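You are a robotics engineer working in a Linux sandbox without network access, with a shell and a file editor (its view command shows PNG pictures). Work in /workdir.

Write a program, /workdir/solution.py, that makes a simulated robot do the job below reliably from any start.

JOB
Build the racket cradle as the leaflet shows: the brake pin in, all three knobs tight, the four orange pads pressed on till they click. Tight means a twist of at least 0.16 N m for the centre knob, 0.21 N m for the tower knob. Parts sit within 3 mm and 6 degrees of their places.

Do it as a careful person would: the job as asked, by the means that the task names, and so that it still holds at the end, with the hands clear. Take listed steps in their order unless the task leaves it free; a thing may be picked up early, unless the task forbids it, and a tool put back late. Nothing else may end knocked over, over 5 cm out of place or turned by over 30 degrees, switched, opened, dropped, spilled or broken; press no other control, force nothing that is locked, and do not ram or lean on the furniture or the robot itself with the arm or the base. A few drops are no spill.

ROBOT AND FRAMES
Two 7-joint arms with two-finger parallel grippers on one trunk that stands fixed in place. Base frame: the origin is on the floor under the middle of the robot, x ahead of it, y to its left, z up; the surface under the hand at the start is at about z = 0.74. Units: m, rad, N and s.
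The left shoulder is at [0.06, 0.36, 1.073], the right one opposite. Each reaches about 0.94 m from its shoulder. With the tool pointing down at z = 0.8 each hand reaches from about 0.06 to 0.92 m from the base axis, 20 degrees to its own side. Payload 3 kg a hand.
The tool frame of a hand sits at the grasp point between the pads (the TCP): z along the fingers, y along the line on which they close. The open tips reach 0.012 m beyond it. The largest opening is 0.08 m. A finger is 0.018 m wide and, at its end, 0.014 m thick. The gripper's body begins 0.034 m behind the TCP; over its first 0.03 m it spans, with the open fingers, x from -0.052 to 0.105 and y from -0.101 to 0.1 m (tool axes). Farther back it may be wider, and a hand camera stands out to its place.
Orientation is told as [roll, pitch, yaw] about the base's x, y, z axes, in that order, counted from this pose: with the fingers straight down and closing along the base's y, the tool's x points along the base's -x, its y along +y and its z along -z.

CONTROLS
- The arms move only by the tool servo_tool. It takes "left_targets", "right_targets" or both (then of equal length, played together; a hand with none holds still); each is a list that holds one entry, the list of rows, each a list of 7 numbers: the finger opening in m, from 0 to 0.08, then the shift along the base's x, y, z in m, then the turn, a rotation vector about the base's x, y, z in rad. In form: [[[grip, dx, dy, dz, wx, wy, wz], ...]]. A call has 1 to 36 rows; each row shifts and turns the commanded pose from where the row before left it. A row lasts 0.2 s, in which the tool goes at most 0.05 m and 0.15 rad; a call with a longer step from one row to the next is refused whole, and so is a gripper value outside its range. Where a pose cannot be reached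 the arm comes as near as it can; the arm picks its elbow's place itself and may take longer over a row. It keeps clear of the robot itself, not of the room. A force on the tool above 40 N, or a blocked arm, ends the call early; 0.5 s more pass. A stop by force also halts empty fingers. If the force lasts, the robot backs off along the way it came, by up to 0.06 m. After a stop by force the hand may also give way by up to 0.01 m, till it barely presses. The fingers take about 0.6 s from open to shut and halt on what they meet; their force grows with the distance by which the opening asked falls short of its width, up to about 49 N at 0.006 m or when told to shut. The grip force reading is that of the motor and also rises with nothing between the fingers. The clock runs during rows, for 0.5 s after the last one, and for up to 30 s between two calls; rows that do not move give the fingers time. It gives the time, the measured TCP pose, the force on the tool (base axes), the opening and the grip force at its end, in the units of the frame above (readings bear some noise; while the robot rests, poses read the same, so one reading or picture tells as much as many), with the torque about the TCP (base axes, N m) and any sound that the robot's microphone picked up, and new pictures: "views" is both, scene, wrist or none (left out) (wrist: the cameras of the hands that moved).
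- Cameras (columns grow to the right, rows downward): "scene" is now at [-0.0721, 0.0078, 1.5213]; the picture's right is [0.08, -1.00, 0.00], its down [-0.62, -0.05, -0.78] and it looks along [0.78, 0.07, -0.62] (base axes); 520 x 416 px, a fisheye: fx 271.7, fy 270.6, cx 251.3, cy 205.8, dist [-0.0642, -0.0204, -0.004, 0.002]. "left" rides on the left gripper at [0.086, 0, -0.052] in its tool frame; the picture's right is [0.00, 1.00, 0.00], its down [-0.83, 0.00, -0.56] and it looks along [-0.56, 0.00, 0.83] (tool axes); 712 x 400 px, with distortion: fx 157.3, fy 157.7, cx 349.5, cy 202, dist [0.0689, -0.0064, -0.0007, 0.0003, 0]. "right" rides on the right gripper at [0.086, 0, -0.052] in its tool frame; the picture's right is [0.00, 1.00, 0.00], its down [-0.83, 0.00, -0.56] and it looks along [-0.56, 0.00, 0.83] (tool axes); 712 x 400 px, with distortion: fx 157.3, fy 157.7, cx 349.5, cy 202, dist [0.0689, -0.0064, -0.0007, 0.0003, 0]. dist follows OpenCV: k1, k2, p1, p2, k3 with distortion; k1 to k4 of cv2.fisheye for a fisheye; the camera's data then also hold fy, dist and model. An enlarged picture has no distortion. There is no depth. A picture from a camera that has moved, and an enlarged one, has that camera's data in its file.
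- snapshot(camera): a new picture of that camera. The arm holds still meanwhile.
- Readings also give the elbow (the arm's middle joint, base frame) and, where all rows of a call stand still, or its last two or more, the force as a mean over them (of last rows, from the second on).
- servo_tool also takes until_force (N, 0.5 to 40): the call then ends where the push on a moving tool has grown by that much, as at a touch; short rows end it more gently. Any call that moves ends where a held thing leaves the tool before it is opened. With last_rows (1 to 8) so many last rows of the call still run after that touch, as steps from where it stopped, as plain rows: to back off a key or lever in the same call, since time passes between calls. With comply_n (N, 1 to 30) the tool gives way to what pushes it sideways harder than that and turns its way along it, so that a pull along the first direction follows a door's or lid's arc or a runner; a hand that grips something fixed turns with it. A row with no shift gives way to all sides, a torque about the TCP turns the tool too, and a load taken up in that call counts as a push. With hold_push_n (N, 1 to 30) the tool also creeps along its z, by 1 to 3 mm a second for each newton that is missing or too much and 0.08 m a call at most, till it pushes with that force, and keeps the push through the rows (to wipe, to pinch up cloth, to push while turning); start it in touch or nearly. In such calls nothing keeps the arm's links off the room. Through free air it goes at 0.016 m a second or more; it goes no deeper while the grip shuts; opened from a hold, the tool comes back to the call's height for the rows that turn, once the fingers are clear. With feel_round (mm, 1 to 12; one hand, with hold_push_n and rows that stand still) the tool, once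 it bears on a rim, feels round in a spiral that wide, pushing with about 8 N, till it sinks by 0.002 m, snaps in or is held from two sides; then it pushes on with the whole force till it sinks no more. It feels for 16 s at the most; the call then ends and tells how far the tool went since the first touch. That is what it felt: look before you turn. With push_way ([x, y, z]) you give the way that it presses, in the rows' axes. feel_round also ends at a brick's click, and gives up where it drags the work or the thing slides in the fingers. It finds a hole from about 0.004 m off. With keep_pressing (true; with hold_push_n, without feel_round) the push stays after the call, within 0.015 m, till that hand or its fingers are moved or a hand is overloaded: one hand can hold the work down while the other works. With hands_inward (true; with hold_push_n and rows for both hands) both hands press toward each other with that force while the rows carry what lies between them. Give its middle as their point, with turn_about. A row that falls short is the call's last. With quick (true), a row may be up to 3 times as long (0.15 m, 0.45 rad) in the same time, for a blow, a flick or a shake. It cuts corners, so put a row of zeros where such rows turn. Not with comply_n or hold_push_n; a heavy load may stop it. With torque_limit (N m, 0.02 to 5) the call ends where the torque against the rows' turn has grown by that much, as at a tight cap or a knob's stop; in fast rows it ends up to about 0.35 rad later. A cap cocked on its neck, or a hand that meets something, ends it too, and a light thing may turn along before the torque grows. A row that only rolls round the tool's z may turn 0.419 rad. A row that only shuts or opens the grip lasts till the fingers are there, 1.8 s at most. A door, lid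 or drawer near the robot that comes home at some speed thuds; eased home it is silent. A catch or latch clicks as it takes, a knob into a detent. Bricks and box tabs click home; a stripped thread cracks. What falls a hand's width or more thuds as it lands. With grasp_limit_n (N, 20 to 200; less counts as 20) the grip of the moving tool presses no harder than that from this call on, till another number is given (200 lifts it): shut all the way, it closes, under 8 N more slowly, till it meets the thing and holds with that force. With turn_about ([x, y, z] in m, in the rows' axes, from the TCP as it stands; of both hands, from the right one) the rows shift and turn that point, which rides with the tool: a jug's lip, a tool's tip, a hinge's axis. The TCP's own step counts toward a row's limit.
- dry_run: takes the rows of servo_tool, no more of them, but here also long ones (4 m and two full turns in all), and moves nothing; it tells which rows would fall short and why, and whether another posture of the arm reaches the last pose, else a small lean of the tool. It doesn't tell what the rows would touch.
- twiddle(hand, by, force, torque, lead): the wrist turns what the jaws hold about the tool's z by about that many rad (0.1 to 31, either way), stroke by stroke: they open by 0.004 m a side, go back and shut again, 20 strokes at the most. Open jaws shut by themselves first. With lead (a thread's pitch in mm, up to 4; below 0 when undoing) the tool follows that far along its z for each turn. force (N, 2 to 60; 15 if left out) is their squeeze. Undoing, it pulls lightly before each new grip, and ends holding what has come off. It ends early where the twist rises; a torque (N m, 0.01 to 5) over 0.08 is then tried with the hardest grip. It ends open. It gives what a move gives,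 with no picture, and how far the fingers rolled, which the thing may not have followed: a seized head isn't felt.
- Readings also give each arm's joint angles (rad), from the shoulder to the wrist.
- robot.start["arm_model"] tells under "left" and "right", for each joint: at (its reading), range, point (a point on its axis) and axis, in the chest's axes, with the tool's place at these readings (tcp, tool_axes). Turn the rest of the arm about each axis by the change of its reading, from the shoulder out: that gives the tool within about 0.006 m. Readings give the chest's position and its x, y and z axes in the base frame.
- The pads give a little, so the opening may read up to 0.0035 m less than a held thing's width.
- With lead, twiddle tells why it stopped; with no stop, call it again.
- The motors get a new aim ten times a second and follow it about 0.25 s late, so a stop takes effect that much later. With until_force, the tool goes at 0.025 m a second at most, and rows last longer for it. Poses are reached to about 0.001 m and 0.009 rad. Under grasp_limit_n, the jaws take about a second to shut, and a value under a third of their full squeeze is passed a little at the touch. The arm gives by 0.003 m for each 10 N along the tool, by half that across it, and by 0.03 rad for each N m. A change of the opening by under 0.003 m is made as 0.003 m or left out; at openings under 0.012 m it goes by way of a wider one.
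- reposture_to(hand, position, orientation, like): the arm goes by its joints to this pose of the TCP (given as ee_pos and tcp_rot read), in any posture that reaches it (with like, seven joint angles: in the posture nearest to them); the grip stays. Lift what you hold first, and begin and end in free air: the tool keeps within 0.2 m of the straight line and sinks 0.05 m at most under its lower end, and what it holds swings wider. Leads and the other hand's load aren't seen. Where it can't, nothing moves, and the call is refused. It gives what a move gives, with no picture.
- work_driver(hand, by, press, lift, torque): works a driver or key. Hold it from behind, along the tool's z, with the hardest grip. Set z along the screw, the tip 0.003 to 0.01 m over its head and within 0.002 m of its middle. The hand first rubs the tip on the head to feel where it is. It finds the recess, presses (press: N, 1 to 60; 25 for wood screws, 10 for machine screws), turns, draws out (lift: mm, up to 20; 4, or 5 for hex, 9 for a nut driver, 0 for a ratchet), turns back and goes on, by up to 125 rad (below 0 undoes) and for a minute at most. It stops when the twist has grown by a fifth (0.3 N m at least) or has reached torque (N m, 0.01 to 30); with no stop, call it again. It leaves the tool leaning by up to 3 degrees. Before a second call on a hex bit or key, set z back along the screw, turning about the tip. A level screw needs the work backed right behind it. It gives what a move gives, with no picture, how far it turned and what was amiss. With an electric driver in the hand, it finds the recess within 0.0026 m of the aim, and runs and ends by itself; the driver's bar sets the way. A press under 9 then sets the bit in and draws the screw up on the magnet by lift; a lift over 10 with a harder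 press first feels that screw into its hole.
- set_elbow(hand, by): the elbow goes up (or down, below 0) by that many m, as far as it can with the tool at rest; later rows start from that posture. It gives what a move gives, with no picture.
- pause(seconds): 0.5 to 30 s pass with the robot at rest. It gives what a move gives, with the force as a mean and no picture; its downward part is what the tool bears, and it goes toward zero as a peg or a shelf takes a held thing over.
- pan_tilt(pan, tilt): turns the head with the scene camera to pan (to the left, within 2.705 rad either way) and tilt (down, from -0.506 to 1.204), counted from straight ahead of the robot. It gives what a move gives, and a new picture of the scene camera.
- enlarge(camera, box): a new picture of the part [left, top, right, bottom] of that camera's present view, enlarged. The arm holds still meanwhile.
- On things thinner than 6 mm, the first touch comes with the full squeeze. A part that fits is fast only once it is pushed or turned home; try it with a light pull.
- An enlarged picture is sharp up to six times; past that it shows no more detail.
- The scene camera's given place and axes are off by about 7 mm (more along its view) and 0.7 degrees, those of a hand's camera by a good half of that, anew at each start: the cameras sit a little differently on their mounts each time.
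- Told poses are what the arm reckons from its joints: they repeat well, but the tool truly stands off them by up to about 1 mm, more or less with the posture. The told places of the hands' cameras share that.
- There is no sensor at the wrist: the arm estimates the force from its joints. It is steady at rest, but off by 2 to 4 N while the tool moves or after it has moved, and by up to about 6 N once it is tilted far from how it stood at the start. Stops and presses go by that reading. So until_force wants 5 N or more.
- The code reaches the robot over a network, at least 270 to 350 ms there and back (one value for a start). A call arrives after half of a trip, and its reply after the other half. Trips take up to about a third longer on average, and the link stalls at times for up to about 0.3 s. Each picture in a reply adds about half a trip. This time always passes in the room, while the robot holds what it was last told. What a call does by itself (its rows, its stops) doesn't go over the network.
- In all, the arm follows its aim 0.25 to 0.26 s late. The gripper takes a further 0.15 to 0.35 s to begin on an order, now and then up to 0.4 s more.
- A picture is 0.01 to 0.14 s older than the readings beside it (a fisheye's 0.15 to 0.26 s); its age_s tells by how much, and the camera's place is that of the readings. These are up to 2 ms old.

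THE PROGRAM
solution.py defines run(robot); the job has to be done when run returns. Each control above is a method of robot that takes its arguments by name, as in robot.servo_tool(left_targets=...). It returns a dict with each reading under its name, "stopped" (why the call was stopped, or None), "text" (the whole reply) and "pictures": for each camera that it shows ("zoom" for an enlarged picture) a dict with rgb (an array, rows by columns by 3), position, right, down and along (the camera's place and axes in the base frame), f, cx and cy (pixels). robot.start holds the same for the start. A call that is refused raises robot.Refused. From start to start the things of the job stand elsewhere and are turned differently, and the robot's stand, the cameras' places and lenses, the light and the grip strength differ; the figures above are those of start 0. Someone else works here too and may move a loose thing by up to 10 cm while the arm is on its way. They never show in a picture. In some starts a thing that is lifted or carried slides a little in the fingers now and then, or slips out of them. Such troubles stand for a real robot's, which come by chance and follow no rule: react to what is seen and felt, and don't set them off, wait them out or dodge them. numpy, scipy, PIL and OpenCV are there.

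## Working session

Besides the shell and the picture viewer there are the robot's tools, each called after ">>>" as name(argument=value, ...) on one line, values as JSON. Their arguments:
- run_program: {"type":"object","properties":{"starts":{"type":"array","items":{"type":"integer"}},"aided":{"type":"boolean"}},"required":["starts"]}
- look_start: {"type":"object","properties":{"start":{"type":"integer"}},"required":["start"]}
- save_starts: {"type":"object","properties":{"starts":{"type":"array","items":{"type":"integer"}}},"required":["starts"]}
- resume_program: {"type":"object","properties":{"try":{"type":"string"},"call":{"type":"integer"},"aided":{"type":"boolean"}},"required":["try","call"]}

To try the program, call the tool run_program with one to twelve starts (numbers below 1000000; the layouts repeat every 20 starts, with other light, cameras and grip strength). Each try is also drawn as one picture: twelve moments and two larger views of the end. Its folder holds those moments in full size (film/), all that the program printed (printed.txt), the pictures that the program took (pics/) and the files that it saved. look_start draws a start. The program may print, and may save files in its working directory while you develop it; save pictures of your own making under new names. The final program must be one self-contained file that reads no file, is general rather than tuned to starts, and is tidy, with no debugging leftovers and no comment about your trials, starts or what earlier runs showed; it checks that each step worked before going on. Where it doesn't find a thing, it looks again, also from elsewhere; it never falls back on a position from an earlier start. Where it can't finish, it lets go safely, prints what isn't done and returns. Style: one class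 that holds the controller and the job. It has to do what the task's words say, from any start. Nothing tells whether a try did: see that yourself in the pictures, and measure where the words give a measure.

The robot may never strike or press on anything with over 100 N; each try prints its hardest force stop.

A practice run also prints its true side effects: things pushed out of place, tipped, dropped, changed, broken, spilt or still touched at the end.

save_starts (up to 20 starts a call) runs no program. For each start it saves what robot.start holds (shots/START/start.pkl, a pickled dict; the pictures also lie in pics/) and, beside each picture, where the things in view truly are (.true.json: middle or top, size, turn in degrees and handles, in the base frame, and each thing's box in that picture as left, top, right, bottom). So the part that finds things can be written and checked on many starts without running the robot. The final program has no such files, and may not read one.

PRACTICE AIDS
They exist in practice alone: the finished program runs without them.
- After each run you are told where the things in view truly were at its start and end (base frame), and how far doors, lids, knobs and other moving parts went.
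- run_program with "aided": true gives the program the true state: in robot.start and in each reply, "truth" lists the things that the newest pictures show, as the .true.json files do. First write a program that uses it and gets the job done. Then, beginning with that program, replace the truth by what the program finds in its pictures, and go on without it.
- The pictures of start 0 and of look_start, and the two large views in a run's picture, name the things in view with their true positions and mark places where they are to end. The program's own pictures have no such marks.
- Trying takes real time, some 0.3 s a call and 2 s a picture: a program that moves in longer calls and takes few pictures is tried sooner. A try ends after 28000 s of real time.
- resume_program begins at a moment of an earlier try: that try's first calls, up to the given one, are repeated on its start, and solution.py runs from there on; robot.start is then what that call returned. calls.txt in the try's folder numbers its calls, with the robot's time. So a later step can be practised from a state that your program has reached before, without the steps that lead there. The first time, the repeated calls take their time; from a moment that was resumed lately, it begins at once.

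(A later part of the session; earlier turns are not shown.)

```bash
cd /workdir; md5sum solution.py; ls; ls dev; wc -l src/*.py
```

```text
b784ded9159a51eda1ab2c3db91d336c  solution.py
build.py
dev
pics
runs
shots
solution.py
src
src_v023
src_v025
src_v027
src_v029
src_v033
src_v034
src_v035
src_v036
src_v038
start0
__pycache__
appendix.py
colours.pkl
dbg.py
drop.py
ds.py
ed.py
exp_head.py
fixtures.pkl
fr.py
g0.py
kin.py
lg.py
lint.py
m1.py
m2.py
m3.py
m4.py
m5.py
m6.py
m7.py
meas.py
mk.py
mo.py
mounts.pkl
rb.py
sheet.py
show.py
sim.py
st.py
stats.py
stuck.pkl
stuck.py
t1.py
t10.py
t11.py
t12.py
t2.py
t20.py
t21.py
t22.py
t23.py
t23v.py
t24.py
t25.py
t26.py
t3.py
t30.py
t31.py
t32.py
t33.py
t34.py
t4.py
t40.py
t5.py
t6.py
t7.py
t8.py
t9.py
truth.py
vis.py
x1.py
x_cam.py
x_coax.py
x_spin.py
   185 src/a_geometry.py
   128 src/b_models.py
   188 src/c_edges.py
   357 src/d_finding.py
   270 src/e_reach.py
  1200 src/f_job.py
  2328 total
```

```bash
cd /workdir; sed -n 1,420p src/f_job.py
```

```text
# ---------------------------------------------------------------------------------- the controller

HOMES = {'left': frame((330, 445, 1120), tool_axes(-QUARTER_TURN)), 'right': frame((300, -580, 1120), FINGERS_DOWN)}
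SURE, PLAIN = 0.4, 0.62  # How well a picture must bear out a part to count at all, and to be beyond doubt.
LONGEST_STRETCH = 714.0
LAMP = np.array([-488.0, -181.0])  # The lamp's pole, from the table's near left corner.
REACH = {'tower knob': (365, 770), 'pad': (365, 820)}  # The distances from a shoulder at which these can be fastened.
TIGHT = 0.4  # The twist to which the knobs are tightened, in N m.
STROKE = 2.0  # The turn of one stroke on a knob.
PITCH = 1.0  # The pitch of the knobs' threads.


class CradleBuilder:
    """Holds what is known of the table, moves the arms and builds the cradle.

    A step that goes wrong raises RuntimeError; it is then tried afresh from a new look.
    """

    def __init__(self, robot):
        self.robot = robot
        self.readings = dict(robot.start)
        self.things = []
        self.bounds = np.array([(150, -900), (FAR, 900)])
        self.left, self.right = self.hands = [self.new_hand(name) for name in HOMES]
        self.busy = None
        self.base = None
        self.cradle = []
        self.last_seen = {kind: [] for kind in PARTS}
        self.blanks = {kind: [] for kind in PARTS}
        self.clicks = 0
        self.doubts = []

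    def new_hand(self, name):
        start = self.robot.start
        hand = Record(name=name, chain=arm_chain(start['arm_model'][name], start), opening=80.0, held=None, grasp=None,
                      held_width=0.0, bias=np.zeros(3), source=None, room=80.0, mount=np.eye(4), tint=TABLE_TINT,
                      home=HOMES[name], barred=[])
        picture = start['pictures'][name]
        axes = Rotation.from_matrix(np.transpose([picture['right'], picture['down'], picture['along']])).as_matrix()
        hand.camera = inverse(self.tool(hand)) @ frame(np.array(picture['position']) * 1000, axes)
        hand.lens = Record(f=picture['f'], axis=np.array([picture['cx'], picture['cy']]), bend=picture['dist'][:2],
                           size=np.array(picture['rgb'].shape[1::-1]))
        return hand

    # Readings and plain moves

    def call(self, control, **arguments):
        reply = getattr(self.robot, control)(**arguments)
        self.readings.update(reply)
        self.clicks += any(sound in str(reply.get('heard')) for sound in ('snap', 'click'))
        return reply

    def tool(self, hand):
        axes = Rotation.from_euler('xyz', self.readings[f'{hand.name}_tcp_rot']).as_matrix() @ FINGERS_DOWN
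        return frame(np.array(self.readings[f'{hand.name}_ee_pos']) * 1000, axes)

    def joints(self, hand):
        return np.array(self.readings[f'{hand.name}_joint angles'])

    def width(self, hand):
        return self.readings[f'{hand.name}_gripper_width'] * 1000

    def play(self, hand, poses, **options):
        """Moves the tool through the poses, one to a row, and returns the last reply."""
        poses = [self.tool(hand), *poses]
        rows = [np.r_[hand.opening / 1000, (b - a)[:3, 3] / 1000, rotvec(b[:3, :3] @ a[:3, :3].T)].tolist()
                for a, b in zip(poses, poses[1:])]
        for first in range(0, len(rows), 36):
            reply = self.call('servo_tool', **{f'{hand.name}_targets': [rows[first:first + 36]]}, **options)
            self.check_hold(hand, reply)
            if reply['stopped']:
                break
        return reply

    def move(self, hand, goal, step=20.0):
        """Moves straight through free air, unless the hand is as good as there."""
        miss = goal - self.tool(hand)
        if norm(miss[:3, 3]) > 2.5 or np.abs(miss[:3, :3]).max() > 0.02:
            self.arrive(hand, goal, self.play(hand, poses_between(self.tool(hand), goal, step)))

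    def swing_to(self, hand, goal, joints):
        """Goes to the goal by the joints, and ends with the elbow up; tells whether the robot agreed to."""
        angles = Rotation.from_matrix(goal[:3, :3] @ FINGERS_DOWN).as_euler('xyz')
        try:
            reply = self.call('reposture_to', hand=hand.name, position=(goal[:3, 3] / 1000).tolist(),
                              orientation=angles.tolist(), like=joints.tolist())
        except self.robot.Refused:
            return False
        self.check_hold(hand, reply)
        self.arrive(hand, goal, reply)
        return True

    def arrive(self, hand, goal, reply):
        if reply['stopped'] or norm((goal - self.tool(hand))[:3, 3]) > 15:
            hand.barred.append(goal)
            raise RuntimeError(f'the {hand.name} arm stopped: {reply["stopped"] or "it fell short"}')

    def feel_down(self, hand, goal, force=7.0, step=4.0):
        """Moves toward the goal until something is met, and tells how far above it the tool stopped."""
        self.play(hand, poses_between(self.tool(hand), goal, step=step), until_force=force)
        return self.tool(hand)[2, 3] - goal[2, 3]

    def lift(self, hand, by):
        poses = poses_between(self.tool(hand), shifted(self.tool(hand), by * UP), step=12)
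        if stopped := self.play(hand, poses)['stopped']:
            raise RuntimeError(f'the {hand.name} arm stopped: {stopped}')

    def draw_up(self, hand, by):
        """Lifts the held part gently; tells whether it came free."""
        poses = poses_between(self.tool(hand), shifted(self.tool(hand), by * UP), step=3)
        return not self.play(hand, poses, until_force=14)['stopped']

    def jaws(self, hand, opening, **options):
        hand.opening = float(opening)
        self.play(hand, [self.tool(hand)], **options)

    def check_hold(self, hand, reply):
        """If the part has left the fingers, notes where it has to be looked for."""
        if hand.held and (self.width(hand) < hand.held_width - 6 or 'left the tool' in (reply['stopped'] or '')):
            part, hand.held = hand.held, None
            self.last_seen[part.kind].append(self.tool(hand)[:3, 3])
            self.jaws(hand, hand.room)
            raise RuntimeError(f'the {part.kind} slipped out of the fingers')

    # Ways through the room

    def ground(self, margin, heights=None):
        """The heights that a hand has to stay above."""
        return widened(height_map(self.things) if heights is None else heights, margin)

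    def has_room(self, hand, posture, ground):
        """Tells whether the arm keeps off the things, the wall, the lamp, both shoulders and the other hand's home."""
        links = link_points(posture)
        points = np.vstack([links, apply(posture.tool, HAND_CORNERS)])
        (x, y, z), corner = points.T, self.bounds.diagonal()
        taken = (y > corner[1] - 20) | (norm(points[:, :2] - corner - LAMP) < 60)
        for other in self.hands:
            taken |= (norm((points - other.chain.points[1])[:, :2]) < (105 if other is hand else 140)) & (z < 1150)
        taken |= (z > 1085) & ((x < self.right.home[0, 3] + 150) & (y < -450) if hand is self.left
                               else (x < self.left.home[0, 3] + 120) & (y > 365))
        return not taken.any() and overlap(ground, links) < 3

    def reaches(self, hand, tool, ground):
        """Tells whether the arm has room for a pose, and has not already failed to get to one like it."""
        posture = not any(alike(tool, pose) for pose in hand.barred) and elbow_up(hand.chain, tool)
        return bool(posture) and self.has_room(hand, posture, ground)

    def outline_points(self, hand):
        if hand.held:
            return np.vstack([hand_points(self.width(hand)), apply(hand.grasp, hand.held.shape.skin)])
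        return hand_points(self.width(hand), hand.opening)

    def legs(self, hand, stops, ground):
        """The postures from stop to stop, or None.

        The first and the last leg are straight; those between go by the joints where the elbow would drift outward.
        """
        legs, joints = [], self.joints(hand)
        for index, (start, stop) in enumerate(zip([self.tool(hand), *stops], stops)):
            postures = follow(hand.chain, joints, poses_between(start, stop, 50, 0.25))
            clear = postures and (index == 0 or all(self.has_room(hand, posture, ground) for posture in postures))
            by_joints = 0 < index < len(stops) - 1 and not (clear and abs(postures[-1].joints[2]) < 0.35)
            if by_joints:
                end = elbow_up(hand.chain, stop, 0.08)
                count = end and int(np.abs(end.joints - joints).max() / 0.04) + 2
                postures = end and [posture_of(hand.chain, between)
                                    for between in np.linspace(joints, end.joints, count)]
                clear = end and all(self.has_room(hand, posture, ground) for posture in postures[count // 4::3])
            if not clear:
                return None
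            joints = postures[-1].joints
            legs.append(Record(stop=stop, postures=postures, by_joints=by_joints))
        return legs

    def route(self, hand, goal):
        """The lowest way to the goal, or None: up, then across and round in some order, then down."""
        a, b, points, ground = self.tool(hand), goal, self.outline_points(hand), self.ground(10)
        middle = (a[:3, 3] + b[:3, 3]) / 4 + np.r_[hand.chain.points[1, :2] + (450, 0), min(a[2, 3], b[2, 3])] / 2
        ways = [[a, b], [a, frame(b[:3, 3], a[:3, :3]), b], [a, frame(a[:3, 3], b[:3, :3]), b],
                [a, frame(middle, a[:3, :3]), frame(middle, b[:3, :3]), b], [a, frame(middle, FINGERS_DOWN), b]]
        levels = [8 + max(pose[2, 3] + overlap(ground, apply(pose, points)) for p, q in zip([a, *way], way)
                          for pose in poses_between(p, q, 12, 0.1)) for way in ways]
        for extra, index in itertools.product((0, 70), np.argsort(levels + 25 * np.arange(len(ways)))):
            level = levels[index] + extra
            for _ in range(4):
                legs = self.legs(hand, [raised(stop, level) for stop in ways[index]] + [goal], ground)
                if not legs:
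                    break
                lack = max([overlap(ground, apply(posture.tool, points)) + 8
                            for leg in legs if leg.by_joints for posture in leg.postures], default=0)
                if lack < 1:
                    return legs
                level = max(level, min(a[2, 3], b[2, 3])) + lack + 4
        return None

    def travel(self, hand, goal):
        """Takes the hand, and what it holds, over everything on the table to the goal."""
        if self.busy not in (None, hand):
            self.park(self.busy)
        self.busy = hand
        for leg in self.route(hand, goal) or self.relax(hand) and self.route(hand, goal) or [None]:
            if leg and not leg.by_joints:
                self.move(hand, leg.stop, 25 if leg.stop is goal or hand.held else 48)
            elif not (leg and (self.swing_to(hand, leg.stop, leg.postures[-1].joints) or self.lead_along(hand, leg))):
                hand.barred.append(goal)
                raise RuntimeError(f'the {hand.name} arm finds no way')
        if not hand.held and abs(self.width(hand) - hand.opening) > 2.5:
            self.jaws(hand, hand.opening)

    def relax(self, hand):
        """Moves a stretched or cramped arm a little toward its middle reach; tells whether it had room to."""
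        start, ground, points = self.tool(hand), self.ground(3), self.outline_points(hand)
        outward = (start[:3, 3] - hand.chain.points[1]) * (1, 1, 0)
        way = unit(outward) * np.clip(540 - norm(outward), -60, 60)
        for share, turn, up in itertools.product((1, 0.5), (0, 0.7, -0.7), (40, 15, 0)):
            poses = poses_between(start, shifted(start, share * rot(0, 0, turn) @ way + up * UP), 6)
            end = follow(hand.chain, self.joints(hand), poses[-1:])
            clear = all(overlap(ground, apply(pose, points)) < 0 for pose in poses)
            if end and clear and self.has_room(hand, end[0], ground):
                self.move(hand, poses[-1], 12)
                return True
        return False

    def lead_along(self, hand, leg):
        """Leads the tool in rows along a leg that was meant for the joints; tells whether the arm had room for that."""
        stops, ground = [self.tool(hand)] + [posture.tool for posture in leg.postures[::-3][::-1]], self.ground(10)
        poses = [pose for a, b in zip(stops, stops[1:]) for pose in poses_between(a, b, 25)]
        postures = follow(hand.chain, self.joints(hand), poses)
        if not (postures and all(self.has_room(hand, posture, ground) for posture in postures[len(postures) // 4:])):
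            return False
        self.arrive(hand, leg.stop, self.play(hand, poses))
        return True

    def park(self, hand):
        """Takes a hand out of the other's way: to its home, or a little ahead of it if the elbow lacks room there."""
        homes, ground = [shifted(HOMES[hand.name], ahead * X) for ahead in (0, 35, 70)], self.ground(10)
        self.busy, hand.home = hand, next((home for home in homes if self.reaches(hand, home, ground)), homes[0])
        self.travel(hand, hand.home)
        self.busy = None

    # Looking

    def picture(self, hand, point=None, radius=None):
        """An enlarged picture of the ball around a point, or of all that the camera sees, once the arm is at rest."""
        self.check_hold(hand, self.call('pause', seconds=0.5))
        lens, tool = hand.lens, self.tool(hand)
        middle, half = lens.size / 2, lens.size / 2
        if point is not None:
            ball = point + radius * np.array([X, Y, -X, -Y, 0.5 * UP, -0.5 * UP])
            local = apply(inverse(tool @ hand.camera @ hand.mount), ball)
            flat = np.clip(local[:, :2] / np.maximum(local[:, 2:], 5), -2, 2)
            square = np.minimum(norm(flat) ** 2, 5)[:, None]
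            pixels = flat * (1 + lens.bend[0] * square + lens.bend[1] * square ** 2) * lens.f + lens.axis
            pixels = np.clip(pixels, 0, lens.size)
            half = half * np.clip((np.ptp(pixels, axis=0) / lens.size).max(), 1 / 6, 1)
            middle = np.clip((pixels.min(0) + pixels.max(0)) / 2, half, lens.size - half)
        corners = [round(float(edge)) for edge in (*(middle - half), *(middle + half))]
        zoom = self.call('enlarge', camera=hand.name, box=corners)['pictures']['zoom']
        view = view_of(zoom, tool @ hand.camera, hand.mount)
        view.masks = colour_masks(view, hand.tint)
        view.screens = [Record(kind='hand', shape=hand_shape(self.width(hand)), pose=tool)]
        if hand.held:
            hand.held.pose = tool @ hand.grasp
            view.screens.append(hand.held)
        return view

    def look(self, hand, point, offset, radius):
        """Takes a picture of the ball around a point; with the other hand if this one is empty and can't get there."""
        for viewer in [hand] if hand.held else sorted(self.hands, key=lambda other: other is not hand):
            tool = self.viewpoint(viewer, point, offset, radius)
            if tool is not None:
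                self.travel(viewer, tool)
                return self.picture(viewer, point, radius)
        raise RuntimeError(f'the {hand.name} hand finds no place to look from')

    def viewpoint(self, hand, point, offset, radius):
        """The tool's pose that brings its camera as near to the offset from a point as the arm allows, or None."""
        ground, points, now = self.ground(10), self.outline_points(hand), self.tool(hand)
        inward = unit((hand.chain.points[1] + (400, 0, 0) - point) * (1, 1, 0))
        yaws = np.r_[np.arctan2(-now[1, 0], -now[0, 0]), np.arange(-12, 12) * np.pi / 12]
        options = []
        for yaw, tilt, back in itertools.product(yaws, (0, 0.3, -0.3), (0, 50, 110, 180, 260)):
            axes, eye = tool_axes(yaw, tilt), point + offset + back * inward
            tool = frame(eye - axes @ hand.camera[:3, 3], axes)
            across, down, along = (point - eye) @ axes @ hand.camera[:3, :3]
            high = np.arctan2(down, along) - np.arctan2(radius, norm(point - eye)) * 0.75
            if abs(across) < along and down < 0.15 * along and stretch(hand.chain, tool) < LONGEST_STRETCH:
                turn = np.arccos(np.clip((np.trace(now[:3, :3].T @ axes) - 1) / 2, -1, 1))
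                cost = 0.3 * turn + 2 * abs(tilt) + back / 50 + 8 * max(0, -0.9 - high) + self.effort(hand, tool)
                options.append((cost, tool))
        best = (np.inf, None)
        for cost, tool in sorted(options, key=lambda option: option[0])[:150]:
            rise = max(0, 12 + overlap(ground, apply(tool, points))) if cost < best[0] else BLOCKED
            if rise < 250 and cost + rise / 60 < best[0] and self.reaches(hand, shifted(tool, rise * UP), ground):
                best = (cost + rise / 60, shifted(tool, rise * UP))
        return best[1]

    def hand_near(self, point):
        return min(self.hands, key=lambda hand: norm((point - hand.chain.points[1])[:2]) - 120 * (hand is self.busy))

    def of(self, kind):
        return [thing for thing in self.things if thing.kind == kind]

    def loose(self, kind=None):
        return [thing for thing in self.things
                if thing.kind in PARTS and not thing.carrier and kind in (None, thing.kind)]

    def sure(self, kind):
        return [part for part in self.loose(kind) if part.score >= SURE]

    def without(self, *gone):
        return [thing for thing in self.things if not any(thing is other for other in gone)]

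    def notice(self, view, wanted=PARTS):
        """Follows the loose parts that the view shows, and looks for those that are not where they were."""
        for thing in self.loose():
            others = self.without(thing)
            if shown_share(view, thing, others) > 0.75:
                trials = [copied(thing), copied(thing)]
                slide(view, trials[1], 10, others)
                for trial in trials:
                    refine([view], trial, [4, 4, 0.4, 0.003, 0.003, 0.1], reaches_for(view, trial, 2.5), others)
                best = max(trials, key=lambda trial: rate([view], trial, others))
                thing.score, thing.pose = best.score, best.pose if best.score > SURE else thing.pose
        for least, kind in itertools.product((PLAIN, SURE), PARTS):
            if self.missing(kind) and (kind in wanted or least > SURE):
                known = self.without(*(thing for thing in self.loose() if thing.score < SURE))
                found = list(filter(self.credible, detect(view, kind, known, self.bounds + [[-20], [20]], least)))
                for shelf in known if wanted == [kind] and least == SURE else []:
                    if shelf.kind in ('bar', 'arm') and shelf.carrier and not found:
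                        found = list(filter(self.credible, detect_on(shelf, view, kind, known)))
                self.things += found
                ranked = sorted(self.loose(kind), key=lambda thing: thing.score)
                for thing in ranked[:max(0, len(self.of(kind)) - SHAPES[kind].count)]:
                    self.forget(thing)

    def missing(self, kind):
        return SHAPES[kind].count - len(self.of(kind)) + sum(thing.score < SURE for thing in self.loose(kind))

    def credible(self, find):
        """A faint find is not believed off the table, or where a close look has shown nothing of its kind."""
        spot = centre(find)
        on_table = (spot[:2] > self.bounds[0]).all() and (spot[:2] < self.bounds[1]).all()
        return find.score > PLAIN or on_table and all(norm(spot - blank) > 30 for blank in self.blanks[find.kind])

    def forget(self, part):
        self.things = self.without(part)
        self.last_seen[part.kind].append(centre(part))

    def overlook(self, point, offset=(-70, 0, 390), wanted=PARTS):
        view = self.look(self.hand_near(point), np.r_[point[:2], TABLE + 10], np.array(offset), 215)
        self.notice(view, wanted)
        return view

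    def search(self, kind):
        """Looks for the missing parts of a kind where they were last seen and on the trays, then everywhere."""
        likely, trays = [], [centre(tray) for tray in self.things if tray.kind in TRAYS]
        doubtful = [centre(part) for part in self.loose(kind) if part.score < SURE]
        for place in doubtful + self.last_seen[kind][:-5:-1] + trays:
            likely += [place] if all(norm((place - other)[:2]) > 70 for other in likely) else []
        (near, right), (_, left) = self.bounds
        grid = [np.array([x, y, TABLE]) for x in np.arange(near + 100, 950, 190)
                for y in np.linspace(right + 130, left - 150, 6)]
        grid.sort(key=lambda place: min(norm(place - other) for other in likely))
        offsets = [(-70, 0, 340), (0, 110, 260), (0, -110, 260)]
        for index, (offset, place) in enumerate(itertools.product(offsets, likely + grid)):
            if not self.missing(kind) or index >= len(likely) and self.sure(kind):
                return
            with contextlib.suppress(RuntimeError):
                self.overlook(place, offset, [kind])
        if not self.sure(kind):
            raise LookupError(f'no {kind} is to be seen on the table')

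    def inspect(self, hand, part):
        """Measures a loose part in two close views; returns it, or the one of its kind that now lies there, or None."""
        kind, radius, point = part.kind, part.shape.radius, centre(part)
        height = max(150, 1.3 * radius + 40) * UP
        lying = 0.8 < lean(part.pose) < 2.4
        side = 75 * unit(part.pose[:3, 2] * (1, 1, 0)) if lying else 45 * unit(self.tool(hand)[:3, 1] * (1, 1, 0))
        views = [self.look(hand, point, height + side, radius + 60)]
        self.notice(views[0], [kind])
        others = self.without(part, *(thing for thing in self.loose(kind) if norm(centre(thing) - point) < 20))
        slide(views[0], part, 10, others)
        views.append(self.look(hand, point, height - side, radius + 60))
        around = point[:2] + [[-radius - 15], [radius + 15]]
        rivals = [part] + [rival for view in views for rival in detect(view, kind, others, around, 0.25)]
        best = max(rivals, key=lambda rival: settle(views, rival, others))
        if best.score < 0.3:
            self.things = others
            self.forget(part)
            self.blanks[kind].append(point)
            self.notice(views[1], [kind])
            return None
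        if kind == 'pad':
            find_hole_end(views, best)
            settle(views, best, others, 1.5)
        best.pose, best.score = grounded(best, others), max(best.score, SURE + 0.05)
        self.things = others + [best]
        return best

    def survey(self):
        """Finds the table, what stands on it and the parts, and calibrates both cameras."""
        self.things, views = [], []
        for hand, place in ((self.right, (400, -300, 1110)), (self.left, (400, 200, 1110))):
            self.travel(hand, frame(place, FINGERS_DOWN))
            views.append(self.picture(hand))
            self.take_tint(hand, views[-1], np.array([(450, -450), (950, 450)]))
        self.base = self.find_fixture('base', views, self.bounds)
        self.cradle = [self.base]
        self.bounds, middle = table_bounds(views, self.base), centre(self.base)
        trays = [self.find_fixture(kind, views, np.where(keep, self.bounds, middle[1]))
                 for kind, keep in zip(TRAYS, ([[1, 0], [1, 1]], [[1, 1], [1, 0]]))]
        self.find_rear()
        for hand, tray in zip(self.hands, trays):
            self.calibrate(hand, tray)
        self.find_rear()

    def take_tint(self, hand, view, bounds):
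        hand.tint = table_tint(view, bounds, self.things)
        view.masks = colour_masks(view, hand.tint)
```

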